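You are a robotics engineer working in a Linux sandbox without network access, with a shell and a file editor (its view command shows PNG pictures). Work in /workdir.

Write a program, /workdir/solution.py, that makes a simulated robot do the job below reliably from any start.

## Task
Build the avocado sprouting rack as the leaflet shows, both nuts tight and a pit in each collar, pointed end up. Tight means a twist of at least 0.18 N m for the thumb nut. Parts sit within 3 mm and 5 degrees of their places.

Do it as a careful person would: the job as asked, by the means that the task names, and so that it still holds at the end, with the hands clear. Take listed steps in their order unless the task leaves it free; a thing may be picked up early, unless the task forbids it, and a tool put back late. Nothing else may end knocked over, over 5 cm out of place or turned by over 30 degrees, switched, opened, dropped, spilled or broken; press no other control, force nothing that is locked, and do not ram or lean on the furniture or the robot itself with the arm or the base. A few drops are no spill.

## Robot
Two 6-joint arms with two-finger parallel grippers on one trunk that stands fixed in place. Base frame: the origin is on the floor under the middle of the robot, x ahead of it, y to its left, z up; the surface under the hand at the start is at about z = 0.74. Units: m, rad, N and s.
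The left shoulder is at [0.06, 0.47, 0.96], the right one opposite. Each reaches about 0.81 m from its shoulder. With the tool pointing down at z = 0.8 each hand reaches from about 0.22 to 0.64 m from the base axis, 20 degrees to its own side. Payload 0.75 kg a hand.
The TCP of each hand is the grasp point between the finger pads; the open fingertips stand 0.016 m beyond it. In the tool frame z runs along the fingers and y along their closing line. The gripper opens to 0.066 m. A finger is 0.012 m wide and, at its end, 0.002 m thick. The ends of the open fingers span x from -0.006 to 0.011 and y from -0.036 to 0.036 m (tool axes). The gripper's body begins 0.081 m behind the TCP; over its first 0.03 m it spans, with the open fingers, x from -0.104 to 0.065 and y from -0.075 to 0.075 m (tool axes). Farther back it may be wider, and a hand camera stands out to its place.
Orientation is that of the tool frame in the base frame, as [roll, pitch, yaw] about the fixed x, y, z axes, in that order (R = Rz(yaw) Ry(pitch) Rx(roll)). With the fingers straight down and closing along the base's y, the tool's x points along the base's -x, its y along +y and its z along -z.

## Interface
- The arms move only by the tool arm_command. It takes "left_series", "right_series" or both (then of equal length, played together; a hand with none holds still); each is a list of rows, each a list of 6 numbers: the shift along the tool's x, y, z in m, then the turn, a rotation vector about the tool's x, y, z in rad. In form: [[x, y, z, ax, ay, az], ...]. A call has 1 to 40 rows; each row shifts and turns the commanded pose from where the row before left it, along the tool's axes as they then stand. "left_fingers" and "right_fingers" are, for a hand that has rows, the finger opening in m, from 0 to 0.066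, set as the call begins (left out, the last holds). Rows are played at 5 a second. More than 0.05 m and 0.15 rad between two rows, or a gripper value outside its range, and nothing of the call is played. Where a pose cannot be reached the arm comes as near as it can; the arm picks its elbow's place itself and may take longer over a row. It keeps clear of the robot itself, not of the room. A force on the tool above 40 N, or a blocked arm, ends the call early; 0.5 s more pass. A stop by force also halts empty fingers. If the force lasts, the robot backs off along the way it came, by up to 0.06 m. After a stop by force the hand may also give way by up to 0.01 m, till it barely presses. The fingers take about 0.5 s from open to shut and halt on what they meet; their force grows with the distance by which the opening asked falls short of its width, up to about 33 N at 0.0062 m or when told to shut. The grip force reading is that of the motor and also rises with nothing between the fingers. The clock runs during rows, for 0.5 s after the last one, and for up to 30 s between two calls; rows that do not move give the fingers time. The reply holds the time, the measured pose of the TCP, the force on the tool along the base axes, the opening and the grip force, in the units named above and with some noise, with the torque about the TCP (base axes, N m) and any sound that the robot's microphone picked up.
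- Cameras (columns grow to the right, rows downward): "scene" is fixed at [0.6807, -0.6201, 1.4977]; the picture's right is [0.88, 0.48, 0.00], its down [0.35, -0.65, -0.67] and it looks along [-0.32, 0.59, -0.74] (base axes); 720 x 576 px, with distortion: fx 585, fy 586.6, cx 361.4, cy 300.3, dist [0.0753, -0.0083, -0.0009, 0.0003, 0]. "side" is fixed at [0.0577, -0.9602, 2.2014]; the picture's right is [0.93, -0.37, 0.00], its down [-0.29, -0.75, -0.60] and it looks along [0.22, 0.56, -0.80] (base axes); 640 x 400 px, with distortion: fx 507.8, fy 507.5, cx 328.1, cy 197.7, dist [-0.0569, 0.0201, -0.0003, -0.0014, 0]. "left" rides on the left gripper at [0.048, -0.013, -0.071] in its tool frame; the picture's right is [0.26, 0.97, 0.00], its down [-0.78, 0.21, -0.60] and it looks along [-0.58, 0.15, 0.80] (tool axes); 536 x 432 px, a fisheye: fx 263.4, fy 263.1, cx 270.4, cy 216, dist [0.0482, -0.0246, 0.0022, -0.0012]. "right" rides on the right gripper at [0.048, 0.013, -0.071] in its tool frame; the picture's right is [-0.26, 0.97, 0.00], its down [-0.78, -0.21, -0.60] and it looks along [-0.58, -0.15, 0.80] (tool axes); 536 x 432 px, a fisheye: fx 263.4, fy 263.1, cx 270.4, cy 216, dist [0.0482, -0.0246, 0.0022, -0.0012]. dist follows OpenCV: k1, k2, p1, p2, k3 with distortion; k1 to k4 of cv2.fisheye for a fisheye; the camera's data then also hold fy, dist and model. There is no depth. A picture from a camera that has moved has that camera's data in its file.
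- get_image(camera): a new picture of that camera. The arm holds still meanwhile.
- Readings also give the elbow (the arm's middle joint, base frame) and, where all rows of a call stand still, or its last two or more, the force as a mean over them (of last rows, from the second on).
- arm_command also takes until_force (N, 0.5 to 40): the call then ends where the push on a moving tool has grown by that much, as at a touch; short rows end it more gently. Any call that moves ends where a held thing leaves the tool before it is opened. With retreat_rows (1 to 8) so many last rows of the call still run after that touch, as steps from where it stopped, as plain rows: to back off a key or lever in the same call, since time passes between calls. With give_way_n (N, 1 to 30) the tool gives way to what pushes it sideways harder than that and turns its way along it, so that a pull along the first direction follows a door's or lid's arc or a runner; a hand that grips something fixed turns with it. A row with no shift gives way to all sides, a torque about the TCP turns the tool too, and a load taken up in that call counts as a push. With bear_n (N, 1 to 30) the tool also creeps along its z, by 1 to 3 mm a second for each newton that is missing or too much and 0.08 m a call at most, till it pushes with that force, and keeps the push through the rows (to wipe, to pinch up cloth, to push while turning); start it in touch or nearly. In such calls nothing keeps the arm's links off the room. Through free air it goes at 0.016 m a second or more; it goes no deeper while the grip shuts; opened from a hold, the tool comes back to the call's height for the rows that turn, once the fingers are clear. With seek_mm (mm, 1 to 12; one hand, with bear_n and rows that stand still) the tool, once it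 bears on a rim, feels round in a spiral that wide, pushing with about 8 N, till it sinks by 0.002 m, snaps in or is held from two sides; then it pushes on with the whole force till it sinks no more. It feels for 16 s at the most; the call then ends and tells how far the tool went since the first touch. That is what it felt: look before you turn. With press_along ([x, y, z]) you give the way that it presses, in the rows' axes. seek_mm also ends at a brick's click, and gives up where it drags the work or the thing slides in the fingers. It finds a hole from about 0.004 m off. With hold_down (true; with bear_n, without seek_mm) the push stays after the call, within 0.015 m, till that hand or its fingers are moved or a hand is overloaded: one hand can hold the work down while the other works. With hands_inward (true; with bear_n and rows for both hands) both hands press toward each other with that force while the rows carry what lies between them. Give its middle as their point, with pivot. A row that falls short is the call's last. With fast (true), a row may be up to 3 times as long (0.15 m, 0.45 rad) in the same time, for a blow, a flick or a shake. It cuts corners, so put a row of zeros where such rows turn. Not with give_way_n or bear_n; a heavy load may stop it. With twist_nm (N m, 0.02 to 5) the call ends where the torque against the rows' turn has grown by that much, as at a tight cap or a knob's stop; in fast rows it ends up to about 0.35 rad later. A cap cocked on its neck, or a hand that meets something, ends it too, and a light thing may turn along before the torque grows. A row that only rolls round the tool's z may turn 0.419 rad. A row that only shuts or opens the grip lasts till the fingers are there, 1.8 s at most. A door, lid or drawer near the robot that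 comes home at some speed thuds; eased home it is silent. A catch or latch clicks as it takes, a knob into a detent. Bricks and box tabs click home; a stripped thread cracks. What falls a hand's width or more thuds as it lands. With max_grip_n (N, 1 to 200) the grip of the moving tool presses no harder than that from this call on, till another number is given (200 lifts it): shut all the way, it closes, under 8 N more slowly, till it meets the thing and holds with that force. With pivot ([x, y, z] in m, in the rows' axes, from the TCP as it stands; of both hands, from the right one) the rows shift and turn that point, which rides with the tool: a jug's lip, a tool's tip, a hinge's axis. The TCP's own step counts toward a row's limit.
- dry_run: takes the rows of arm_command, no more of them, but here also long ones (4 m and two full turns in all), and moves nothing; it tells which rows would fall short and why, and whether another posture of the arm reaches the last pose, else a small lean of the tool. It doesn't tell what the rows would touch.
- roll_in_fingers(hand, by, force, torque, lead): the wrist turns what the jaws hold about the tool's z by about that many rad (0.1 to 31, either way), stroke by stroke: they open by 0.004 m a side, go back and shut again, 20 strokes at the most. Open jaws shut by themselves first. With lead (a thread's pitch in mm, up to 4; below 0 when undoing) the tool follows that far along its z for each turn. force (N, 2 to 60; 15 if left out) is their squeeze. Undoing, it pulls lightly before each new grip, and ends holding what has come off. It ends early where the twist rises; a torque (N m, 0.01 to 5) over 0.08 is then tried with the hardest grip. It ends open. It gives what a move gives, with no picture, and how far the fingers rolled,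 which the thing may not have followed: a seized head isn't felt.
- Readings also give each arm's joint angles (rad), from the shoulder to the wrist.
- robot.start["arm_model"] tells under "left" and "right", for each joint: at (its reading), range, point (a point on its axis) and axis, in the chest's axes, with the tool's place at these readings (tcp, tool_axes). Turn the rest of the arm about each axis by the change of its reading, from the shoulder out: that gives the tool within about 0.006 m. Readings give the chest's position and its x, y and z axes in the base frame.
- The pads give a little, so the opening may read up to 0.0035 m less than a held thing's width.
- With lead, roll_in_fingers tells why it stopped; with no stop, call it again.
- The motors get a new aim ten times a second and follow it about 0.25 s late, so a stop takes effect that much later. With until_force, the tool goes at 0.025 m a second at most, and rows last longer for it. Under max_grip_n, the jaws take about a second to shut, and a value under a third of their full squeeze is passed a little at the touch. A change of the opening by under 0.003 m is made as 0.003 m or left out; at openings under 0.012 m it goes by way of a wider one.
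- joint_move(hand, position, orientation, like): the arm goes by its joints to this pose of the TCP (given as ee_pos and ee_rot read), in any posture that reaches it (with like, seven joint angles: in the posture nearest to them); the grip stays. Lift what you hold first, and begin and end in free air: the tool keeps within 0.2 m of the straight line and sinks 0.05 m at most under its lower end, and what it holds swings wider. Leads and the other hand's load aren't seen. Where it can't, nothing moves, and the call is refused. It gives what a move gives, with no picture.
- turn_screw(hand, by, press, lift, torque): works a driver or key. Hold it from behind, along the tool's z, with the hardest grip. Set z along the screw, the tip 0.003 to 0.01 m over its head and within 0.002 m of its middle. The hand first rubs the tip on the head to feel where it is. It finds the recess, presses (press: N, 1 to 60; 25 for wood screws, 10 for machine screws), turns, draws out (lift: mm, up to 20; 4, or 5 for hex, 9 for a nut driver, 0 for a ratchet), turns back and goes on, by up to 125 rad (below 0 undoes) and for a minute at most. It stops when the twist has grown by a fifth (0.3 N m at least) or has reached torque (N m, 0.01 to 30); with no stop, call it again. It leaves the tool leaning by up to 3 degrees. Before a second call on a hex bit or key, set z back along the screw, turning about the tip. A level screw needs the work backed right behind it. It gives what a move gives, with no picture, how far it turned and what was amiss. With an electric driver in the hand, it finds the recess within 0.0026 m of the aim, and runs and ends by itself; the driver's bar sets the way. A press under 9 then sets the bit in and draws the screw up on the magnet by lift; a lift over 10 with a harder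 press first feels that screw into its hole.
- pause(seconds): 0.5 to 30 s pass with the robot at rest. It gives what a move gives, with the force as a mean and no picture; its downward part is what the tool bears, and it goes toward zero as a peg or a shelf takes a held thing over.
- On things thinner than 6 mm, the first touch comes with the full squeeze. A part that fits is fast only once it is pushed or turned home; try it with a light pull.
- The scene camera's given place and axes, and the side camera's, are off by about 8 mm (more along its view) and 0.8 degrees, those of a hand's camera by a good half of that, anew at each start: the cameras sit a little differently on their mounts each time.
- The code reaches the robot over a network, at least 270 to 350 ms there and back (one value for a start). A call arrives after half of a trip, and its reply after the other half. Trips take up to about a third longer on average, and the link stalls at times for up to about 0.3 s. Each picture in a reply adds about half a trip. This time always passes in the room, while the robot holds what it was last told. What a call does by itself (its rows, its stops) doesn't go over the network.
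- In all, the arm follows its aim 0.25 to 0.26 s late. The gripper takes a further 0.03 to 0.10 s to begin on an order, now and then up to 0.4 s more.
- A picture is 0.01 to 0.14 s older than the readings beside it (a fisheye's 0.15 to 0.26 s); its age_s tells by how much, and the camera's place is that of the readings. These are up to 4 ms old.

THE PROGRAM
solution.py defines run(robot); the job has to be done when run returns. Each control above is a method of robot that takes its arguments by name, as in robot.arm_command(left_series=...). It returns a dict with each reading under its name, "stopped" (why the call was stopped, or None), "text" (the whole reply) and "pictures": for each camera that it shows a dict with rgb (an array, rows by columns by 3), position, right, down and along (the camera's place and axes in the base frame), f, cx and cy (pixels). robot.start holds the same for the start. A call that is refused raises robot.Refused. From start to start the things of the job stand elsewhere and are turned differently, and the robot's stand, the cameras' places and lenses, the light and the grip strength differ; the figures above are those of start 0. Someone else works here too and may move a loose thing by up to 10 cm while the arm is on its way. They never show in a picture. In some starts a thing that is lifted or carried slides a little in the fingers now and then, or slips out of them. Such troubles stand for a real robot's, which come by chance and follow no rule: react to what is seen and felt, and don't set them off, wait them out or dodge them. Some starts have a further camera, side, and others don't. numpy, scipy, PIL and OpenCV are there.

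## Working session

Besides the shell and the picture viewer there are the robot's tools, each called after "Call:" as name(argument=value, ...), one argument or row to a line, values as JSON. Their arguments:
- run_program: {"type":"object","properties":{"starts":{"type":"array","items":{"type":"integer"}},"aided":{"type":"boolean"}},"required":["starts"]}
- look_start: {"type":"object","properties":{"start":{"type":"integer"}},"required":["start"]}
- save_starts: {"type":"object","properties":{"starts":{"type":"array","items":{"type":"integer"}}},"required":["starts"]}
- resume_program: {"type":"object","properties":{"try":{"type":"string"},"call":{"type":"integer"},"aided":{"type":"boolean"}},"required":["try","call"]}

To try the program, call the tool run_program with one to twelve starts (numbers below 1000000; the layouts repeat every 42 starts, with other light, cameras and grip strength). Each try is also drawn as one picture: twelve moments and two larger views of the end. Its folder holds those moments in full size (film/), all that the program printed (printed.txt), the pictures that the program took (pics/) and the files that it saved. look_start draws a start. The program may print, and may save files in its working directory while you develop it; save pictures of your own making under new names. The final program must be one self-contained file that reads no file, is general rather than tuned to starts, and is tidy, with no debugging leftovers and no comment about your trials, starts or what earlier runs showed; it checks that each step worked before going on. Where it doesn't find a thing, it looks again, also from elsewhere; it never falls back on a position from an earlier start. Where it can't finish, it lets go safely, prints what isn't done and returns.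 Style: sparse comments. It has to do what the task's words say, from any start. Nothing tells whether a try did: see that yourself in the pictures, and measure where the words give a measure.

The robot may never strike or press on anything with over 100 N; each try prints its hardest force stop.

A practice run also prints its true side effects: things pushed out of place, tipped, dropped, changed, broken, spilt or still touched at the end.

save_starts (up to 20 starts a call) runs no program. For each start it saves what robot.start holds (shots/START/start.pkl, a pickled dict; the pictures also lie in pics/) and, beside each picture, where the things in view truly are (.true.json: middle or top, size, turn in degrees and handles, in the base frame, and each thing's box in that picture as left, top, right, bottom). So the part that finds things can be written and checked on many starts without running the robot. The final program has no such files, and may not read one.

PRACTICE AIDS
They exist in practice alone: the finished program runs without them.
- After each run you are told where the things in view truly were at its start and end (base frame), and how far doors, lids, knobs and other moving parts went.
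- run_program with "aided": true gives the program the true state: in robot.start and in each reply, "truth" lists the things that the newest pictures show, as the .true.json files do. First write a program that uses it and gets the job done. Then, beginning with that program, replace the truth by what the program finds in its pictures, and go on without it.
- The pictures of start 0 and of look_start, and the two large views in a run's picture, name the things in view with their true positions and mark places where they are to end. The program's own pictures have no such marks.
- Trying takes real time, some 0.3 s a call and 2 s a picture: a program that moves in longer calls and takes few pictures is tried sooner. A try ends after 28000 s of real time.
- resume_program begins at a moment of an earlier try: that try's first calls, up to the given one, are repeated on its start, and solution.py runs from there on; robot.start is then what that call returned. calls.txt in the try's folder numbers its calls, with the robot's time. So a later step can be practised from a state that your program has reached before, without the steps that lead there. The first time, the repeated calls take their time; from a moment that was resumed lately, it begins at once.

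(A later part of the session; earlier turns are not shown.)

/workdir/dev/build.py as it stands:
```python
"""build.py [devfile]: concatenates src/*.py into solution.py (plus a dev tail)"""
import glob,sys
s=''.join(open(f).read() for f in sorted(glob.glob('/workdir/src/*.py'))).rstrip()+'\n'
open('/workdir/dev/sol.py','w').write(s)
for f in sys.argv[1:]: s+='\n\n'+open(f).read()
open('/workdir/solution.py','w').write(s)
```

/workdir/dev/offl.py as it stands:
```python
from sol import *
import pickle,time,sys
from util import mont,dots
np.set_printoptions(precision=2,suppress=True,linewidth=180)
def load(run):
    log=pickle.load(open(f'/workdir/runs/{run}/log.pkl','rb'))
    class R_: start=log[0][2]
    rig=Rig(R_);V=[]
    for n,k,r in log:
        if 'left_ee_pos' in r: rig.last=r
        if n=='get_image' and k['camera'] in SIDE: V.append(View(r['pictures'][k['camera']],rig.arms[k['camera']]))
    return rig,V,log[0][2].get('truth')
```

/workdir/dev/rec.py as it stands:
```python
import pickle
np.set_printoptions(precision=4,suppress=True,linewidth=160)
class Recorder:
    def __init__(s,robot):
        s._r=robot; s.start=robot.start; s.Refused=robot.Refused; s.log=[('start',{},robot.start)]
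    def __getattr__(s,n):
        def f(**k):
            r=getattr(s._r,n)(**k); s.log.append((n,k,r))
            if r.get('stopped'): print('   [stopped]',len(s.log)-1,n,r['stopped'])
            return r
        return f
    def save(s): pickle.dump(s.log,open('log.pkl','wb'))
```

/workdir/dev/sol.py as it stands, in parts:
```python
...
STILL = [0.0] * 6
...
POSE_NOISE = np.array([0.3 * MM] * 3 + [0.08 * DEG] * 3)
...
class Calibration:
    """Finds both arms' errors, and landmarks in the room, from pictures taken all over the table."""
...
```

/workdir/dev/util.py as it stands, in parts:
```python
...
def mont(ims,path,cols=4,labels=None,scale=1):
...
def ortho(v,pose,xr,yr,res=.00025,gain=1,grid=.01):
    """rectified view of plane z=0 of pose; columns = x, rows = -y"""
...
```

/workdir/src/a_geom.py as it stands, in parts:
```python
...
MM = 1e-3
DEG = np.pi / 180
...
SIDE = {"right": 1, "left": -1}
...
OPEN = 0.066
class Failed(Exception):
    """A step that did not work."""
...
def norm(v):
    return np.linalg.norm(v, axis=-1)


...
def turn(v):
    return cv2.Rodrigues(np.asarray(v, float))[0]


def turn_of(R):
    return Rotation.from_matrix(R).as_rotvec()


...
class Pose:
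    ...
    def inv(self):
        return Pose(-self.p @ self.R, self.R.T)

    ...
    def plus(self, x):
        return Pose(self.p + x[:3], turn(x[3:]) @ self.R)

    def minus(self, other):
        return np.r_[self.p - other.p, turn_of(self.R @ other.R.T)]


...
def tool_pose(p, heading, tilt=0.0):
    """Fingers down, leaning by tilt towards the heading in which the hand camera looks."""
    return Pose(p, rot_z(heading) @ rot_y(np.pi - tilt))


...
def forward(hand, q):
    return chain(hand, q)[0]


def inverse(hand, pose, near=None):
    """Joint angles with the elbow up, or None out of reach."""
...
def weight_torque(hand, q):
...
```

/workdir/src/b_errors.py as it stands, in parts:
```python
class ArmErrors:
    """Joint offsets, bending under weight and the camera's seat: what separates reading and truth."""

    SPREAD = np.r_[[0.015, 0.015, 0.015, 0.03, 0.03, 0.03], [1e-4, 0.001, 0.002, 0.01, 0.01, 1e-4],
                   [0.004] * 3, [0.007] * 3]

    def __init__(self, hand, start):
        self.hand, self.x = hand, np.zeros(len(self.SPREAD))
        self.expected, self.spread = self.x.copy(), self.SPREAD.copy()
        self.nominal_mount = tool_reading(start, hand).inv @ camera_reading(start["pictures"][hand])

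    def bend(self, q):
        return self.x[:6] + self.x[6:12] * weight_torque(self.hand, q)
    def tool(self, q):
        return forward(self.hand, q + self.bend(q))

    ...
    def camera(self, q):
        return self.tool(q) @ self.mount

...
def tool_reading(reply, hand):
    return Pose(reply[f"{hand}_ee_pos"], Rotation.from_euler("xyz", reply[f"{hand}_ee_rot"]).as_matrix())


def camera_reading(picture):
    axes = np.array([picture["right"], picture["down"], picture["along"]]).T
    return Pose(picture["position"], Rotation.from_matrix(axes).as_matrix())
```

```bash
cd /workdir && cat > src/c_arm.py <<'E'
# ---------------------------------------------------------------- motion

FRICTION = np.array([3.5, 9.0, 7.0, 1.0, 0.5, 2.5]) * 1e-3
SAG = np.array([0.0, 2.6, 2.6, 8.0, 8.0, 0.0]) * 1e-3


class Arm:
    """One arm, commanded in true poses; what its motors read is mapped through the calibration."""

    def __init__(self, rig, hand):
        self.rig, self.hand = rig, hand
        self.errors = ArmErrors(hand, rig.last)
        self.order = self.q - self.sag(self.q)
        self.held = self.grasp = None

    def reading(self, name):
        return self.rig.last[f"{self.hand}_{name}"]

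    @property
    def q(self):
        a, s = self.reading("joint angles"), SIDE[self.hand]
        rough = np.array([s * a[0], a[1], a[3], s * a[4], a[5], s * a[6]])
        q = inverse(self.hand, tool_reading(self.rig.last, self.hand), rough)
        return rough if q is None else q

    @property
    def pose(self):
        return self.errors.tool(self.q)

    @property
    def width(self):
        return self.reading("grip_width")

    @property
    def lead(self):
        """How far the motors' aim lies ahead of the joints: taken up by friction, or pressing."""
        return self.order - self.q + self.sag(self.q)

    def sag(self, q):
        return SAG * weight_torque(self.hand, q)

    def joints(self, pose, near=None):
        q = self.errors.joints(pose, self.q if near is None else near)
        if q is None:
            raise Failed(f"out of the {self.hand} arm's reach")
        return q

    def line(self, start, goal, step):
        change, path = goal.minus(start), [self.q]
        n = int(np.ceil(max(norm(change[:3]) / step, norm(change[3:]) / (4 * step), 1e-6)))
        for i in range(1, n + 1):
            path.append(self.joints(start.plus(change * i / n), path[-1]))
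        return path[1:]

    def send(self, orders, fingers=None, **options):
        rows = []
        for a, b in zip([self.order, *orders], orders):
            n = 1 + int(max(abs(forward(self.hand, b).minus(forward(self.hand, a))) / np.repeat([0.026, 0.08], 3)))
            poses = [forward(self.hand, a + (b - a) * i / n) for i in range(n + 1)]
            rows += [[float(v) for v in np.r_[s.p, turn_of(s.R)]] for s in (c.inv @ d for c, d in zip(poses, poses[1:]))]
        if fingers is not None:
            options[f"{self.hand}_fingers"] = float(np.clip(fingers, 0, OPEN))
        self.order = orders[-1]
        for first in range(0, len(rows), 40):
            reply = self.rig.call("arm_command", **{f"{self.hand}_series": rows[first:first + 40]}, **options)
            if reply["stopped"]:
                self.order = self.q - self.sag(self.q)
                raise Failed(f"the {self.hand} arm was stopped: {reply['stopped']}")
        return reply

    def follow(self, path, free=True, **options):
        """Runs through joint angles, leading each joint by its friction."""
        q, lead, orders = self.q, np.clip(self.lead, -FRICTION, FRICTION), []
        for ahead in path:
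            lead = np.clip(lead + 8 * (ahead - q), -FRICTION, FRICTION)
            q = ahead
            orders.append(q + lead - self.sag(q))
        self.send(orders + orders[-1:], **options)
        if free:
            self.rest()

    def rest(self):
        """In free air no more than friction can hold a joint back."""
        self.order = self.order - self.lead + np.clip(self.lead, -1.3 * FRICTION - 0.003, 1.3 * FRICTION + 0.003)

    def move(self, goal, step=0.02, **options):
        self.follow(self.line(self.pose, goal, step), **options)

    def settle(self, goal, tolerance=0.7 * MM, tries=8):
        """Creeps up on a pose close by; returns what is left of the distance."""
        lead = np.clip(self.lead, -FRICTION, FRICTION)
        for _ in range(tries):
            miss = goal.minus(self.pose)
            if norm(miss[:3]) < tolerance and norm(miss[3:]) < 12 * tolerance:
                break
            error = self.joints(goal) - self.q
            wanted = np.where(abs(error) > 1.5e-3, np.sign(error) * FRICTION, lead)
            self.send([self.order + 0.7 * error + 0.8 * (wanted - lead)] * 2)
            lead = wanted
        return norm(goal.p - self.pose.p)

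    def fingers(self, width, rows=3, **options):
        return self.send([self.order] * rows, fingers=width, **options)


class Rig:
    """The robot and its latest readings."""

    def __init__(self, robot):
        self.robot, self.last = robot, robot.start
        self.arms = {hand: Arm(self, hand) for hand in SIDE}

    def call(self, name, **arguments):
        reply = getattr(self.robot, name)(**arguments)
        if "left_ee_pos" in reply:
            self.last = reply
        return reply

    def picture(self, camera):
        return self.call("get_image", camera=camera)["pictures"][camera]


E
sed -i 's/SPREAD = np.r_\[\[0.015, 0.015, 0.015, 0.03, 0.03, 0.03\], \[1e-4, 0.001, 0.002, 0.01, 0.01, 1e-4\],/SPREAD = np.r_[[0.025, 0.012, 0.012, 0.06, 0.04, 0.04], [1e-4, 0.001, 0.002, 0.01, 0.01, 1e-4],/; s/\[0.004\] \* 3, \[0.007\] \* 3\]/[0.005] * 3, [0.007] * 3]/' src/b_errors.py
cat > dev/t_survey.py <<'E'
SURVEY=[(.33,.17,1.0,0,0),(.33,.36,.98,0,0),(.40,.42,.97,50,15),(.52,.36,.98,-40,10),(.52,.25,.97,10,30),(.40,.22,.96,90,0),(.42,.10,.96,120,5),
 (.45,.02,.95,50,35),(.36,.0,.95,10,20),(.34,.08,.95,-45,0),(.30,.2,.95,-90,0),(.30,.30,.95,-20,25),(.30,.28,1.05,40,-20),(.45,.33,.95,150,0),(.40,.15,.94,70,40),(.34,.33,1.0,30,0)]
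def survey(rig):
    for h,a in rig.arms.items():
        a.move(tool_pose([.3,-.38*SIDE[h],1.02],0))
    for h,a in rig.arms.items():
        s=SIDE[h]
        for x,y,z,hd,t in SURVEY:
            g=tool_pose([x,-s*y,z],s*hd*DEG,t*DEG)
            a.move(g);m=g.minus(a.pose);n=len(rig.robot.log)
            left=a.settle(g)
            print(h,(m[:3]*1e3).round(1),'%.2f'%(left*1e3),len(rig.robot.log)-n,(a.lead*1e3).round(1),file=OUT)
            rig.picture(h)
        for w in(.045,.03,.02,.01,0):
            a.fingers(w);rig.picture(h)
        a.fingers(OPEN)
        a.move(tool_pose([.3,-.38*SIDE[h],1.02],0))
OUT=open('out.txt','w')
def run(robot):
    robot=Recorder(robot); rig=Rig(robot)
    try:
        survey(rig)
        r,l=rig.arms['right'],rig.arms['left']
        for w in (OPEN,.02):
          r.fingers(w)
          for hd in (0,45,90,135,180,135,90,45,0,-45,-90):
            r.move(tool_pose([.37,-.09,.88],hd*DEG))
            l.move(tool_pose([.38,.13,.97],-90*DEG,62*DEG));rig.picture('left')
          r.move(tool_pose([.37,-.09,.88],0))
    finally: robot.save()
E
python3 dev/build.py dev/rec.py dev/t_survey.py
```

```text
(no output)
```

Call:
run_program(
  starts=[0],
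  aided=true,
)

```text
start 0: the program ran to its end; ended at 516 s after 326 calls; force stops 0; side effects: none; picture: runs/008_start0/film.png
truly, at the start (base frame, m): slate rack base middle [0.409, -0.024, 0.751], turned -93.0 degrees; walnut rail middle [0.563, -0.025, 0.746], turned -79.0 degrees; rack post middle [0.403, -0.293, 0.797], turned -87.0 degrees; rack post middle [0.408, -0.373, 0.797], turned -87.0 degrees; glass vase middle [0.483, -0.286, 0.799], turned 3.0 degrees; yellow pit collar middle [0.503, 0.206, 0.754], turned 115.0 degrees; avocado pit middle [0.358, 0.332, 0.766], turned -5.0 degrees; glass vase middle [0.488, -0.371, 0.799], turned 3.0 degrees; blue pit collar middle [0.34, 0.249, 0.754], turned -5.0 degrees; avocado pit middle [0.433, 0.326, 0.766], turned -5.0 degrees; glass vase middle [0.552, -0.271, 0.799], turned -86.0 degrees; white pit collar middle [0.585, 0.226, 0.754], turned -5.0 degrees; avocado pit middle [0.508, 0.319, 0.766], turned -5.0 degrees; glass vase middle [0.573, -0.366, 0.799], turned 3.0 degrees; red pit collar middle [0.422, 0.241, 0.754], turned -5.0 degrees; avocado pit middle [0.582, 0.312, 0.766], turned -5.0 degrees
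truly, at the end (base frame, m): slate rack base middle [0.409, -0.024, 0.751], turned -93.0 degrees; walnut rail middle [0.563, -0.025, 0.746], turned -79.0 degrees; rack post middle [0.403, -0.293, 0.797], turned -87.0 degrees; rack post middle [0.408, -0.373, 0.797], turned -87.0 degrees; glass vase middle [0.483, -0.286, 0.799], turned 3.0 degrees; yellow pit collar middle [0.503, 0.206, 0.754], turned 115.0 degrees; avocado pit middle [0.358, 0.332, 0.766], turned -5.0 degrees; glass vase middle [0.488, -0.371, 0.799], turned 3.0 degrees; blue pit collar middle [0.34, 0.249, 0.754], turned -5.0 degrees; avocado pit middle [0.433, 0.326, 0.766], turned -5.0 degrees; glass vase middle [0.552, -0.271, 0.799], turned -86.0 degrees; white pit collar middle [0.585, 0.226, 0.754], turned -5.0 degrees; avocado pit middle [0.508, 0.319, 0.766], turned -5.0 degrees; glass vase middle [0.573, -0.366, 0.799], turned 3.0 degrees; red pit collar middle [0.422, 0.241, 0.754], turned -5.0 degrees; avocado pit middle [0.582, 0.312, 0.766], turned -5.0 degrees
```

```bash
cd /workdir/dev && head -18 ../runs/008_start0/out.txt; cat >> offl.py <<'E'
def crude_masks(V):
    for h in SIDE:
        W=[v for v in V if v.hand==h and v.width>.064]
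        m=(np.percentile([v.rgb.max(2) for v in W[:16]],85,axis=0)>60).astype(np.uint8)
        for v in W: v.free=cv2.erode(m,np.ones((5,5),np.uint8))
def calibrated(run):
    rig,V,truth=load(run);crude_masks(V)
    S=[v for h in SIDE for v in [v for v in V if v.hand==h and v.width>.064][:16]]
    c=Calibration(S,{h:a.errors for h,a in rig.arms.items()})
    for v in V:
        if v not in S: v.pose=rig.arms[v.hand].errors.camera(v.q)
    return rig,V,truth,c
E
cat > m1.py <<'E'
from offl import *
rig,V,truth,c=calibrated('008_start0')
for h,a in rig.arms.items(): print(h,a.errors.x*1e3)
log=pickle.load(open('/workdir/runs/008_start0/log.pkl','rb'))
Q=[]
for n,k,r in log:
    if 'left_ee_pos' in r: rig.last=r
    if n=='get_image': Q.append((rig.arms['right'].q,rig.arms['right'].width))
pickle.dump((V,{h:a.errors for h,a in rig.arms.items()},truth,c.points,Q),open('/workdir/runs/008_start0/cal.pkl','wb'))
g=lambda a:(255*(a/255)**.5).astype(np.uint8)
I=[42,43,44,45,46,51,52,53,55]
mont([g(V[i].rgb) for i in I],'/workdir/tmp/a.png',cols=3,labels=I,scale=.8)
E
python3 m1.py
```

```text
right [1.  1.1 2.1] 0.30 1 [  3.3   9.5 -10.9   0.3   2.9   5. ]
right [ 0.4 -1.5  0.6] 2.15 8 [-5.8  0.9 -5.7 -1.8 -2.5  3.8]
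right [ 0.1 -1.1  1.5] 0.70 4 [ 3.4  4.1 -5.7 -4.6  5.7  4.6]
right [-2.1  0.5 -0.8] 0.45 6 [ -4.2 -16.6   1.4   0.9  -2.   -1.4]
right [-2.2  0.2  1.7] 0.46 3 [  8.6 -11.8  11.4  -7.   -1.5  10.2]
right [-1.7 -0.4 -0.9] 1.64 8 [ 1.3  6.6  1.   1.3 -2.6 -5.1]
right [-2.1 -0.7 -1.5] 1.66 8 [ -0.5 -13.3  17.7   4.4  -8.1  -5.7]
right [-0.9  0.5  0.1] 0.35 7 [-2.  -6.2 12.5  5.2 -5.3 -8.9]
right [-0.8 -0.6 -3.8] 1.58 8 [ -2.3 -11.2   7.7   0.6   3.7  -2.7]
right [-1.2 -1.5  0.9] 0.75 8 [-0.6 -7.  -6.1  1.3 -1.6 -9.4]
right [ 0.4 -0.7  0.1] 0.41 2 [ -8.9  -9.1   7.8   4.4  -2.7 -13.9]
right [ 1.4 -0.6 -0.3] 0.51 7 [ 2.1 -9.7 -3.2 -3.1 -8.9 11.5]
right [ 0.2 -0.3 -0.1] 0.37 0 [-0.6 10.3 -7.8  3.2  2.1 -5.7]
right [ 1.3 -2.1 -0.1] 0.98 8 [ 6.6 -8.7  5.1 -2.3  1.8 13.5]
right [ 0.8  0.4 -0.2] 0.44 5 [  2.7  12.  -10.6  -8.6  -3.6  -0.9]
right [ 0.9  1.4 -0.1] 0.33 3 [12.   8.   4.9 -4.3 -0.5 -2.6]
left [ 0.2 -1.3 -0.5] 0.59 1 [-2.8  8.4 -5.3  0.  -5.8  0.4]
left [-1.6 -1.4  0.4] 0.14 2 [ -4.4 -13.1   9.9  -3.2  -2.   -5.3]
right [ -7.15  -2.23   3.42 -21.73  40.6    3.13   0.     0.03   0.11   0.5   -0.79  -0.    -0.62  -0.18  -2.37  -2.92  -4.53   0.1 ]
left [ -7.7    4.73 -11.11 -14.66   6.45 -36.03   0.    -0.05  -0.19  -0.29   0.13  -0.    -4.05   2.22   5.27  -0.55   0.8   -1.21]
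```

View /workdir/tmp/a.png

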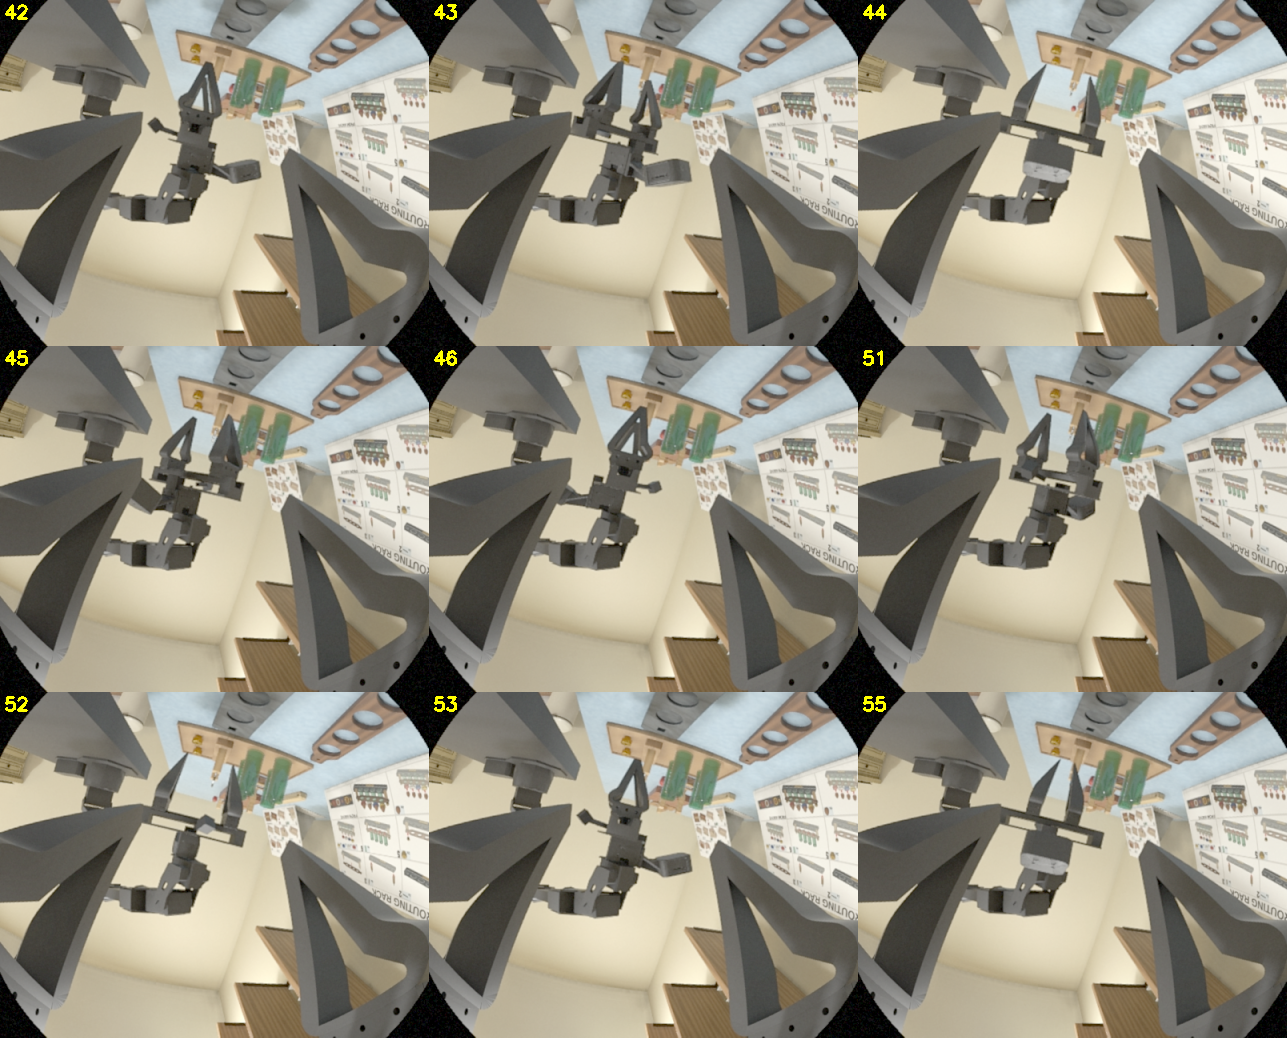

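```bash
cd /workdir/dev && cat > m1.py <<'E'
from offl import *
from util import ortho
V,err,truth,L,Q=pickle.load(open('/workdir/runs/008_start0/cal.pkl','rb'))
g=lambda a:(255*(a/255)**.55).astype(np.uint8)
ims=[]
for i,ax,off in((42,0,0),(53,0,0),(44,1,0),(63,1,0)):
    T=err['right'].tool(Q[i][0]);v=V[i];v.rgb=g(v.rgb)
    print(i,Q[i][1],(T.inv@v.pose.p)*1e3)
    a=np.eye(3)[ax];b=np.array([0,0,-1.]);c=np.cross(a,b)
    P=T@Pose([0,0,0],np.array([a,b,c]).T)
    ims.append(ortho(v,P,(-.115,.095) if ax==0 else (-.09,.09),(-.03,.25),res=.0005))
mont(ims,'/workdir/tmp/a.png',cols=4)
E
python3 m1.py
```

```text
42 0.0659 [  8.39 305.11 -94.79]
53 0.0202 [  6.79 299.5  -96.56]
44 0.0659 [-302.21    8.13  -99.33]
63 0.0202 [299.8   -4.56 -98.79]
```

View /workdir/tmp/a.png

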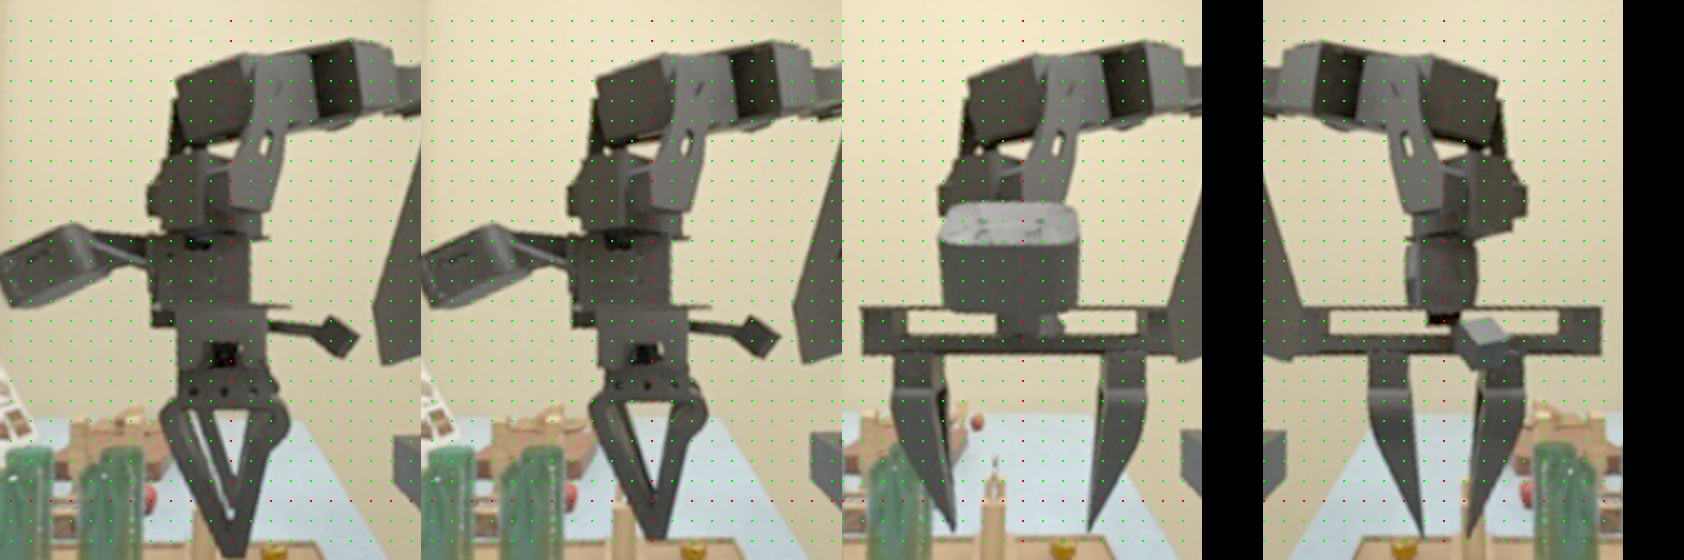

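```bash
cd /workdir/dev && cat > m1.py <<'E'
from offl import *
np.set_printoptions(precision=2,suppress=True,linewidth=180)
for run in ('008_start0','005_start1','005_start5','005_start8','005_start15'):
    log=pickle.load(open(f'/workdir/runs/{run}/log.pkl','rb'))
    M={'left':[],'right':[]}
    for n,k,r in log:
        if 'left_ee_pos' in r: last=r
        if n=='get_image':
            h=k['camera'];m=tool_reading(last,h).inv@camera_reading(r['pictures'][h]);M[h].append(np.r_[m.p,turn_of(m.R)])
    for h in M:
        m=tool_reading(log[0][2],h).inv@camera_reading(log[0][2]['pictures'][h])
        print(run,h,np.r_[m.p,turn_of(m.R)]*1e3,np.median(M[h],0)*1e3,np.std(M[h],0)*1e3)
log=pickle.load(open(f'/workdir/runs/008_start0/log.pkl','rb'))
C=None
for i,(n,k,r) in enumerate(log[:60]):
    if n!='arm_command' or 'right_series' not in k: continue
    if C is None: C=tool_pose(np.array(log[0][2]['right_ee_pos'])+[0,0,.006],0)
    for row in k['right_series']: C=C@Pose(row[:3],turn(row[3:]))
    T=tool_reading(r,'right');qc=inverse('right',C);q=inverse('right',T,qc)
    if i<36:print(i,len(k['right_series']),((qc-ql)*1e3 if i>3 else 0),(q-qp)*1e3 if i>3 else 0,(qc-q+SAG*weight_torque('right',q))*1e3)
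    ql=qc;qp=q
E
python3 m1.py
```

```text
008_start0 left [  48.74  -13.28  -70.34 -542.94 -418.57 1264.47] [  48.27  -13.31  -70.38 -543.24 -420.09 1263.54] [0.37 0.33 0.21 1.06 0.89 0.96]
008_start0 right [  47.01   12.66  -70.65 -446.46 -583.83 1759.53] [  47.4    12.2   -70.59 -447.01 -582.53 1759.63] [0.49 0.58 0.23 1.12 1.09 0.75]
005_start1 left [  47.71  -13.72  -70.59 -545.17 -416.71 1263.72] [  47.67  -13.06  -70.55 -544.17 -417.21 1264.36] [0.45 0.55 0.22 1.11 1.07 0.84]
005_start1 right [  47.79   13.57  -70.82 -448.52 -578.99 1759.6 ] [  47.57   13.25  -70.53 -449.38 -581.05 1759.51] [0.61 0.6  0.2  1.15 1.18 0.9 ]
005_start5 left [  47.11  -12.53  -70.59 -543.14 -417.52 1264.11] [  47.48  -12.23  -70.31 -543.71 -418.08 1264.24] [0.57 0.54 0.2  0.9  0.74 0.74]
005_start5 right [  49.23   13.46  -70.38 -447.46 -583.23 1759.48] [  48.65   13.47  -70.62 -448.81 -581.66 1758.56] [0.75 0.64 0.17 1.07 0.59 0.52]
005_start8 left [  47.71  -13.28  -70.71 -544.17 -418.68 1263.78] [  47.67  -13.01  -70.58 -545.03 -417.96 1264.16] [0.4  0.4  0.24 1.14 1.34 0.83]
005_start8 right [  48.     13.6   -70.49 -449.87 -581.57 1758.8 ] [  47.73   13.2   -70.5  -449.61 -582.16 1759.43] [0.43 0.49 0.25 1.48 1.14 1.16]
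005_start15 left [  48.04  -12.1   -70.18 -543.91 -419.82 1264.17] [  48.27  -12.2   -70.57 -543.7  -419.09 1264.45] [0.5  0.42 0.16 1.08 0.86 0.72]
005_start15 right [  49.01   12.32  -70.4  -448.88 -583.9  1758.73] [  48.93   12.69  -70.62 -447.53 -583.16 1759.63] [0.46 0.62 0.31 1.04 1.02 0.91]
1 13 0 0 [ -7.29 -11.5   19.     3.95  -8.13  -2.62]
3 12 0 0 [ 3.83  8.35 -3.24  1.83 -4.69 10.64]
4 2 [ 0.17  0.15 -5.17 -0.4   1.29  3.46] [ 0.65 -0.03 -6.38 -0.27  0.76  4.7 ] [ 3.35  8.55 -2.01  1.71 -4.13  9.4 ]
6 11 [-457.93 -358.4   497.91   -1.95 -136.73 -458.05] [-446.18 -345.82  481.95   -0.35 -140.14 -441.93] [-8.41 -9.83 13.71 -0.12 -0.55 -6.72]
7 2 [ -3.74  14.31 -10.77   0.04   4.4   -6.27] [ -7.17   5.83  -2.77  -0.69   9.08 -15.16] [-4.98 -1.28  5.68  0.61 -5.29  2.18]
8 2 [  6.9  -17.5   -0.67   0.57  -2.53   8.38] [-1.26 -1.91 -1.89  4.05  2.25 -1.41] [  3.19 -16.89   6.91  -2.89 -10.06  11.96]
9 2 [ 2.18 -1.66  0.68 -2.35 -3.43  5.36] [ 0.43 -5.62 -1.26 -1.74 -5.38  0.91] [  4.95 -12.98   8.9   -3.5   -8.04  16.41]
10 2 [ 1.91 16.84 12.76 -1.08  0.18  4.72] [ 1.15  3.69  0.42 -1.17 -1.52  3.49] [ 5.71  0.22 21.22 -3.4  -6.36 17.64]
11 2 [ 1.08 -0.3   1.27 -0.26  2.19  2.27] [ 0.19  0.68  5.22 -0.15 -0.45  3.42] [ 6.6  -0.78 17.24 -3.5  -3.75 16.49]
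12 2 [  0.93  -0.84 -13.54  -0.15   1.73  -0.13] [ 4.39 -0.85  0.53 -5.78  2.61  6.06] [ 3.14 -0.79  3.18  2.17 -4.65 10.3 ]
13 2 [-7.77 -0.2  -2.74  5.47 -0.12 -8.43] [ 0.06  0.53 -1.24  0.97  0.33 -0.22] [-4.7  -1.5   1.68  6.67 -5.09  2.1 ]
14 2 [-2.19 -0.56 -1.88  3.22 -0.34 -4.24] [-0.18 -0.58 -4.98 10.79  1.31 -5.45] [-6.71 -1.47  4.8  -0.96 -6.72  3.31]
16 14 [ -355.11    75.03   -11.34   220.48  -222.51 -1328.54] [ -349.38    74.98   -14.66   209.26  -217.41 -1315.14] [-12.43  -0.14   8.17   8.71 -11.26 -10.09]
17 2 [ -4.6  -13.74  10.72   5.23  -4.42  -3.35] [-1.49 -1.39  0.65  4.32 -9.15  3.35] [-15.55 -12.49  18.26   9.61  -6.48 -16.79]
18 2 [-3.55 -4.39  3.03  2.16  2.75 -5.64] [-11.17  -2.47  -0.57  14.62   2.14 -17.41] [ -7.92 -14.44  21.87  -2.92  -5.88  -5.02]
19 2 [ 9.94 -2.66  3.4  -9.72  0.39 10.7 ] [ 1.99 -7.85 11.12 -9.59 -3.24  4.07] [ 0.03 -9.39 14.14 -3.02 -2.24  1.61]
20 2 [  2.94  17.26 -15.55  -1.38   2.65   3.76] [ 4.47  5.47 -5.97 -4.2   2.35  4.55] [-1.5   2.48  4.56 -0.18 -1.94  0.82]
22 21 [ 263.02  450.59 -648.76 -372.21  261.22 1960.61] [ 256.81  458.82 -658.36 -364.13  268.34 1951.48] [ 4.71  1.7  14.48 -5.64 -9.42  9.95]
23 2 [  3.67 -14.1   10.29  -5.07  -0.4    4.38] [ 6.72 -1.02  0.68 -9.83  2.49  6.97] [  1.66 -11.4   24.09  -0.83 -12.32   7.36]
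24 2 [-6.68 -1.82  5.56  3.45 -2.51 -0.62] [ 0.7   1.4   0.2   4.03 -2.34  0.93] [ -5.72 -14.6   29.44  -1.42 -12.48   5.8 ]
25 2 [-1.55 -2.79  5.41 -0.98 -0.54 -5.22] [-0.59 -1.22  8.38  0.48 -4.42  0.34] [ -6.68 -16.2   26.45  -2.89  -8.62   0.25]
26 2 [-1.14 -1.99 -0.39 -2.92  3.34 -1.44] [-0.08  0.67  1.79  0.16  1.03 -1.74] [ -7.74 -18.86  24.27  -5.96  -6.33   0.55]
27 2 [ -1.08  -2.59 -12.66  -1.46   1.77  -0.23] [-1.93 -2.81  1.5  -3.69  3.38 -1.18] [ -6.89 -18.68  10.11  -3.71  -7.95   1.51]
28 2 [ 0.27 -0.49 -2.68  2.75 -0.58  0.56] [ 0.38  1.37 -6.93 -0.51  2.81 -0.31] [ -7.   -20.51  14.38  -0.45 -11.32   2.38]
30 14 [ 222.98  -90.7   269.89  -90.58 -559.03 -552.69] [ 211.11  -93.52  260.65  -83.32 -559.61 -554.56] [  4.88 -18.71  23.96  -8.01  -8.67   4.24]
31 2 [ 2.41 -5.94  5.1  -2.67 -0.21 -0.32] [ 1.16 -6.88  5.13 -0.33  0.86 -6.85] [  6.14 -17.86  23.94 -10.35  -9.74  10.76]
32 2 [ 1.59 -1.11  1.52 -2.43 -0.83  8.46] [ 0.38 -2.41  1.75 -0.08 -1.51  0.28] [  7.35 -16.59  23.72 -12.7   -9.05  18.94]
33 2 [ 1.32  0.57  0.3  -2.36  0.22  4.25] [ 2.1  -0.29  0.78 -2.76  0.45  5.61] [  6.57 -15.73  23.23 -12.29  -9.28  17.58]
35 20 [  118.4     30.27   -87.65   251.11   549.71 -1421.11] [  121.88    12.54   -78.35   238.4    549.64 -1400.35] [  3.09   1.5   13.24  -1.07 -11.7   -3.18]
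```

```bash
cd /workdir/dev && cat > m1.py <<'E'
from offl import *
np.set_printoptions(precision=2,suppress=True,linewidth=180)
log=pickle.load(open(f'/workdir/runs/008_start0/log.pkl','rb'))
M=Pose([.0478,.013,-.0705],turn(np.array([-448.5,-582,1759.4])*1e-3))
def ja(r): a=r['right_joint angles'];return np.array([a[0],a[1],a[3],a[4],a[5],a[6]])
k_=0
for i,(n,k,r) in enumerate(log):
    if 'left_ee_pos' in r: last=r
    if n=='get_image' and k['camera']=='right':
        qa=ja(last);qe=inverse('right',tool_reading(last,'right'),qa);qc=inverse('right',camera_reading(r['pictures']['right'])@M.inv,qa)
        print(i,(qe-qa)*1e3,(qc-qa)*1e3,(forward('right',qa).p-last['right_ee_pos'])*1e3,(forward('right',qa).p-forward('right',qc).p)*1e3,r['pictures']['right']['age_s'])
print([ (r['right_ee_pos'],r['t']) for n,k,r in log[135:150] if 'left_ee_pos' in r])
E
python3 m1.py; head -28 ../runs/007_start1/out.txt
```

```text
5 [ 0.38 -3.4   3.66  0.28 -1.97  1.74] [-1.26 -0.29 -1.18 -0.78  2.59  1.1 ] [ 0.59  0.34 -0.29] [-0.33  0.62 -0.47] 0.231
15 [ 0.81 -1.45  1.66 -0.81  0.12  0.45] [-0.83  1.24 -1.22 -1.94  0.93  1.36] [0.52 0.13 0.05] [-0.41  0.5   0.01] 0.228
21 [ 1.23 -1.71  1.22  0.6  -0.19  0.88] [ 0.63  1.84 -2.57 -0.7  -0.09  2.  ] [ 0.4  -0.5  -0.22] [-0.76 -0.12 -0.16] 0.216
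29 [-0.77  0.5   0.48 -0.88  1.1   0.36] [-0.84  1.3  -1.7  -2.35  2.97  1.28] [0.17 0.62 0.38] [-0.09  0.88  0.06] 0.218
34 [-0.02 -1.6   1.79  1.62 -2.71 -0.15] [-0.31  0.85 -1.54 -1.15  0.54  1.47] [ 0.18 -0.24 -0.33] [-0.45  0.13 -0.14] 0.219
44 [-0.14 -1.2   1.55  0.35 -0.42  0.68] [-2.09  2.49 -3.67 -0.52  1.88 -1.72] [ 0.28  0.2  -0.06] [-1.1   0.42 -0.01] 0.215
54 [-0.89 -2.18  3.35 -0.14 -1.94  1.09] [-2.21  3.29 -6.05 -0.85  3.49  0.63] [-0.1   0.58 -0.11] [-1.39  0.48 -0.11] 0.228
63 [ 0.73 -2.43  1.35 -1.99 -1.15  4.67] [-1.68 -0.86 -0.95  0.51  0.76  1.01] [ 0.22 -0.03 -1.03] [-0.78  0.52 -0.81] 0.241
73 [ 0.25 -3.41  2.56 -1.64 -1.29  0.34] [-1.   -1.56 -0.5  -1.39  2.65 -0.06] [ 0.    0.3  -1.17] [-0.57  0.77 -1.01] 0.224
83 [-0.13 -2.08  2.84 -1.74  0.41  2.42] [-1.8  -0.09 -1.89 -1.65  4.36  0.69] [ 0.13  0.87 -0.16] [-0.74  1.01 -0.6 ] 0.247
87 [ 0.53 -0.94  0.97 -1.5  -0.12  1.71] [-0.65  0.82 -1.63 -0.57  2.66  1.12] [ 0.11  0.25 -0.07] [-0.23  0.26 -0.16] 0.225
96 [-0.44  0.08  0.83 -0.28  0.45  0.92] [-0.47  1.06  0.45 -1.37  0.66  2.06] [0.09 0.41 0.25] [-0.12  0.44  0.34] 0.235
98 [ 0.41 -2.06  1.59 -0.54 -0.08  2.01] [-2.05 -0.09 -0.86 -2.5   1.57 -0.05] [ 0.4   0.29 -0.26] [-0.59  0.95 -0.34] 0.215
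108 [ 0.53 -2.29  2.06  0.82 -0.22  0.69] [-0.09  2.09 -5.85  0.35  4.25  1.83] [ 0.62 -0.18 -0.36] [-0.76 -0.3  -0.81] 0.24
115 [ 0.22 -1.06  2.55 -0.8  -0.92  1.09] [-2.73  1.72  0.24 -0.58  0.35 -0.64] [0.52 0.43 0.44] [-0.72  1.04  0.93] 0.234
120 [-1.01 -1.85  2.17 -0.49 -0.64  1.07] [-3.    0.44 -0.56 -1.93  0.16 -0.68] [0.28 0.6  0.06] [-0.71  1.12 -0.02] 0.226
122 [-0.72 -2.13  1.85 -0.49 -2.03  1.36] [-2.35  0.71 -1.65 -1.91  0.02 -0.59] [ 0.01  0.36 -0.13] [-0.91  0.79 -0.26] 0.22
124 [ 0.6  -1.7   2.41 -0.55 -2.03  0.69] [-2.13  0.98 -1.11 -1.94  0.11 -0.79] [0.31 0.06 0.17] [-0.75  0.8  -0.02] 0.245
126 [ 0.17 -1.99  1.4  -0.55 -2.73  1.26] [-2.06  0.22 -0.84 -1.94 -0.9  -0.24] [-0.11  0.   -0.21] [-0.82  0.73 -0.17] 0.216
128 [-0.11 -1.02  1.4   0.36 -1.64  0.79] [-1.88  0.41 -0.55 -1.95 -0.49 -0.27] [0.09 0.   0.09] [-0.67  0.75 -0.03] 0.227
130 [ 0.18 -2.03  2.   -0.79 -2.3   0.32] [-1.78  0.46 -0.92 -1.85 -0.12 -0.1 ] [ 0.09  0.16 -0.05] [-0.67  0.69 -0.12] 0.245
[([0.2995, -0.3821, 1.0204], 210.5), ([0.2994, -0.3822, 1.0204], 211.7), ([0.2993, -0.3822, 1.0204], 212.9), ([0.2991, -0.3824, 1.0202], 217.0), ([0.299, -0.3825, 1.0202], 218.3), ([0.2994, -0.3824, 1.0202], 219.5), ([0.2994, -0.3825, 1.0202], 220.8), ([0.2993, -0.3825, 1.0202], 222.0), ([0.2992, -0.3827, 1.0202], 227.5), ([0.2991, -0.3827, 1.0202], 228.8), ([0.2991, -0.3827, 1.0202], 230.0), ([0.2991, -0.3828, 1.0202], 231.4)]
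tiny [ 418.5 -170.1  928.6]
tiny [ 418.6 -170.   928.6]
tiny [ 418.6 -170.   928.7]
tiny [ 418.7 -169.9  928.8]
tiny [ 418.7 -169.9  928.8]
tiny [ 418.8 -169.9  928.9]
tiny [ 418.8 -169.9  928.9]
tiny [ 418.9 -169.9  929. ]
back [ 416.2 -170.4  931. ] [ 723.6556  328.2775 1568.8798  -63.519  1106.2561  444.2524]
back [ 414.9 -169.6  931.6] [ 726.9954  326.2407 1569.9038  -63.9975 1107.4685  447.7111]
back [ 415.8 -169.7  931.1] [ 725.4586  328.6902 1567.8922  -63.7766 1106.9385  446.1178]
back [ 415.6 -169.9  931.6] [ 725.4199  327.265  1568.3277  -63.7391 1107.9238  446.0064]
back [ 416.8 -169.3  932.5] [ 724.4449  330.9568 1559.3741  -62.9453 1114.019   444.3961]
back [ 417.5 -169.2  932.3] [ 723.56    333.0408 1556.8618  -62.7979 1114.3936  443.4319]
back [ 416.2 -169.   931. ] [ 726.0476  331.2115 1564.357   -63.8343 1107.9858  446.6681]
back [ 416.6 -169.2  929.8] [ 725.1015  333.022  1565.785   -63.793  1104.6969  445.8988]
slow [ 416.  -168.8  931.4] [ 726.6913  330.7334 1563.6878  -63.8962 1109.1697  447.2667]
slow [ 416.3 -169.2  931.7] [ 725.0132  329.9568 1563.834   -62.3053 1109.1485  442.8857]
slow [ 415.9 -168.8  932.2] [ 726.8429  329.6503 1562.5457  -63.8488 1111.3996  447.2682]
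slow [ 416.4 -169.9  932.2] [ 724.2085  328.5234 1564.2813  -63.4659 1110.6332  444.5283]
slow [ 416.9 -168.8  931.6] [ 725.3301  332.6531 1560.0232  -63.6331 1110.8288  445.7042]
slow [ 416.5 -169.5  931.8] [ 724.7407  330.0228 1563.3773  -63.5659 1110.0711  445.1328]
slow [ 415.8 -169.9  931.2] [ 725.1167  328.1642 1568.3504  -63.7221 1106.9854  445.7515]
slow [ 416.4 -168.7  931. ] [ 726.2562  332.315  1562.6542  -63.8471 1108.5966  446.8459]
A [7.1 4.9 1.3 1.9 2.  1.6 1.6 2.  2.3] [-1.2 -0.2 -1.9] 0.61
B [13.6  5.5  0.9  1.2  1.9  1.4  2.8  1.9  1.5] [-0.9 -0.5 -1.1] 0.4
C [11.9  2.5  2.4  1.2  1.1  1.2  0.6  0.7  1. ] [ 0.8  0.3 -0.5] 0.24
D [7.5 1.8 0.7 0.6 0.6 0.8 1.1 1.  1.1] [-0.1 -1.  -0.4] 0.76
```

```bash
cd /workdir/dev && cat > m1.py <<'E'
from offl import *
import sol
np.set_printoptions(precision=2,suppress=True,linewidth=180)
sol.POSE_NOISE[:]=[.6e-3]*3+[.15*DEG]*3
for run in ('008_start0','005_start5','005_start8'):
  log=pickle.load(open(f'/workdir/runs/{run}/log.pkl','rb'))
  for mode in ('cam','ee','ja'):
    rig,V,truth=load(run);crude_masks(V);k_=0
    for n,k,r in log:
        if 'left_ee_pos' in r: rig.last=r
        if n=='get_image':
            v=V[k_];k_+=1;a=rig.arms[v.hand];s=SIDE[v.hand];j=a.reading('joint angles')
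            if mode=='ee': v.q=a.q
            if mode=='ja': v.q=np.array([s*j[0],j[1],j[3],s*j[4],j[5],s*j[6]])
    S=[v for h in SIDE for v in [v for v in V if v.hand==h and v.width>.064][:16]]
    c=Calibration(S,{h:a.errors for h,a in rig.arms.items()})
    print(run,mode,c.noise.std(0)*1e3,np.median(c.error)*263)
E
python3 m1.py
```

```text
008_start0 cam [0.2  0.19 0.21 0.92 0.75 0.65] 0.16439874265505316
008_start0 ee [0.23 0.19 0.17 1.02 0.79 0.91] 0.16375298268864869
008_start0 ja [0.22 0.26 0.24 1.2  0.81 0.93] 0.16444536143143232
005_start5 cam [0.18 0.15 0.15 0.48 0.76 0.59] 0.1737306873935016
005_start5 ee [0.2  0.14 0.15 0.65 0.81 0.69] 0.17255502093531752
005_start5 ja [0.25 0.19 0.21 0.81 0.86 0.84] 0.17403126852616138
005_start8 cam [0.2  0.23 0.2  1.45 0.97 0.86] 0.16761255618074178
005_start8 ee [0.18 0.2  0.2  1.62 1.29 1.03] 0.16776651093029923
005_start8 ja [0.19 0.21 0.23 1.63 1.34 1.16] 0.16822878813843584
```

```bash
cd /workdir && cat > dev/t_id.py <<'E'
def run(robot):
    robot=Recorder(robot); rig=Rig(robot); STILL=[0.]*6
    play=lambda rows: rig.call('arm_command',right_series=rows)
    try:
        a=rig.arms['right'];rig.arms['left'].move(tool_pose([.3,.38,1.02],0))
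        a.move(tool_pose([.53,-.12,.90],0.6,0.1))
        a.move(tool_pose([.535,-.13,.79],0.6,0.1));rig.picture('right')
        for i in range(12):
            play([[0,0,-.015,0,0,0],STILL,[0,0,.015,0,0,0],STILL]);rig.picture('right')
        for ax in range(3):
          for s in (1,-1):
            for i in range(9):
                r=[0.]*6;r[ax]=(-s if ax==2 else s)*(.004 if i==0 else .0004)
                play([r,STILL]);rig.picture('right')
    finally: robot.save()
E
python3 dev/build.py dev/rec.py dev/t_id.py
```

```text
(no output)
```

Call:
run_program(
  starts=[0],
  aided=true,
)

```text
start 0: the program ran to its end; ended at 130 s after 136 calls; force stops 0; side effects: none; picture: runs/009_start0/film.png
truly, at the start (base frame, m): slate rack base middle [0.409, -0.024, 0.751], turned -93.0 degrees; walnut rail middle [0.563, -0.025, 0.746], turned -79.0 degrees; rack post middle [0.403, -0.293, 0.797], turned -87.0 degrees; rack post middle [0.408, -0.373, 0.797], turned -87.0 degrees; glass vase middle [0.483, -0.286, 0.799], turned 3.0 degrees; yellow pit collar middle [0.503, 0.206, 0.754], turned 115.0 degrees; avocado pit middle [0.358, 0.332, 0.766], turned -5.0 degrees; glass vase middle [0.488, -0.371, 0.799], turned 3.0 degrees; blue pit collar middle [0.34, 0.249, 0.754], turned -5.0 degrees; avocado pit middle [0.433, 0.326, 0.766], turned -5.0 degrees; glass vase middle [0.552, -0.271, 0.799], turned -86.0 degrees; white pit collar middle [0.585, 0.226, 0.754], turned -5.0 degrees; avocado pit middle [0.508, 0.319, 0.766], turned -5.0 degrees; glass vase middle [0.573, -0.366, 0.799], turned 3.0 degrees; red pit collar middle [0.422, 0.241, 0.754], turned -5.0 degrees; avocado pit middle [0.582, 0.312, 0.766],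 turned -5.0 degrees
truly, at the end (base frame, m): slate rack base middle [0.409, -0.024, 0.751], turned -93.0 degrees; walnut rail middle [0.563, -0.025, 0.746], turned -79.0 degrees; rack post middle [0.403, -0.293, 0.797], turned -87.0 degrees; rack post middle [0.408, -0.373, 0.797], turned -87.0 degrees; glass vase middle [0.483, -0.286, 0.799], turned 3.0 degrees; yellow pit collar middle [0.503, 0.206, 0.754], turned 115.0 degrees; avocado pit middle [0.358, 0.332, 0.766], turned -5.0 degrees; glass vase middle [0.488, -0.371, 0.799], turned 3.0 degrees; blue pit collar middle [0.34, 0.249, 0.754], turned -5.0 degrees; avocado pit middle [0.433, 0.326, 0.766], turned -5.0 degrees; glass vase middle [0.552, -0.271, 0.799], turned -86.0 degrees; white pit collar middle [0.585, 0.226, 0.754], turned -5.0 degrees; avocado pit middle [0.508, 0.319, 0.766], turned -5.0 degrees; glass vase middle [0.573, -0.366, 0.799], turned 3.0 degrees; red pit collar middle [0.422, 0.241, 0.754], turned -5.0 degrees; avocado pit middle [0.582, 0.312, 0.766], turned -5.0 degrees
```

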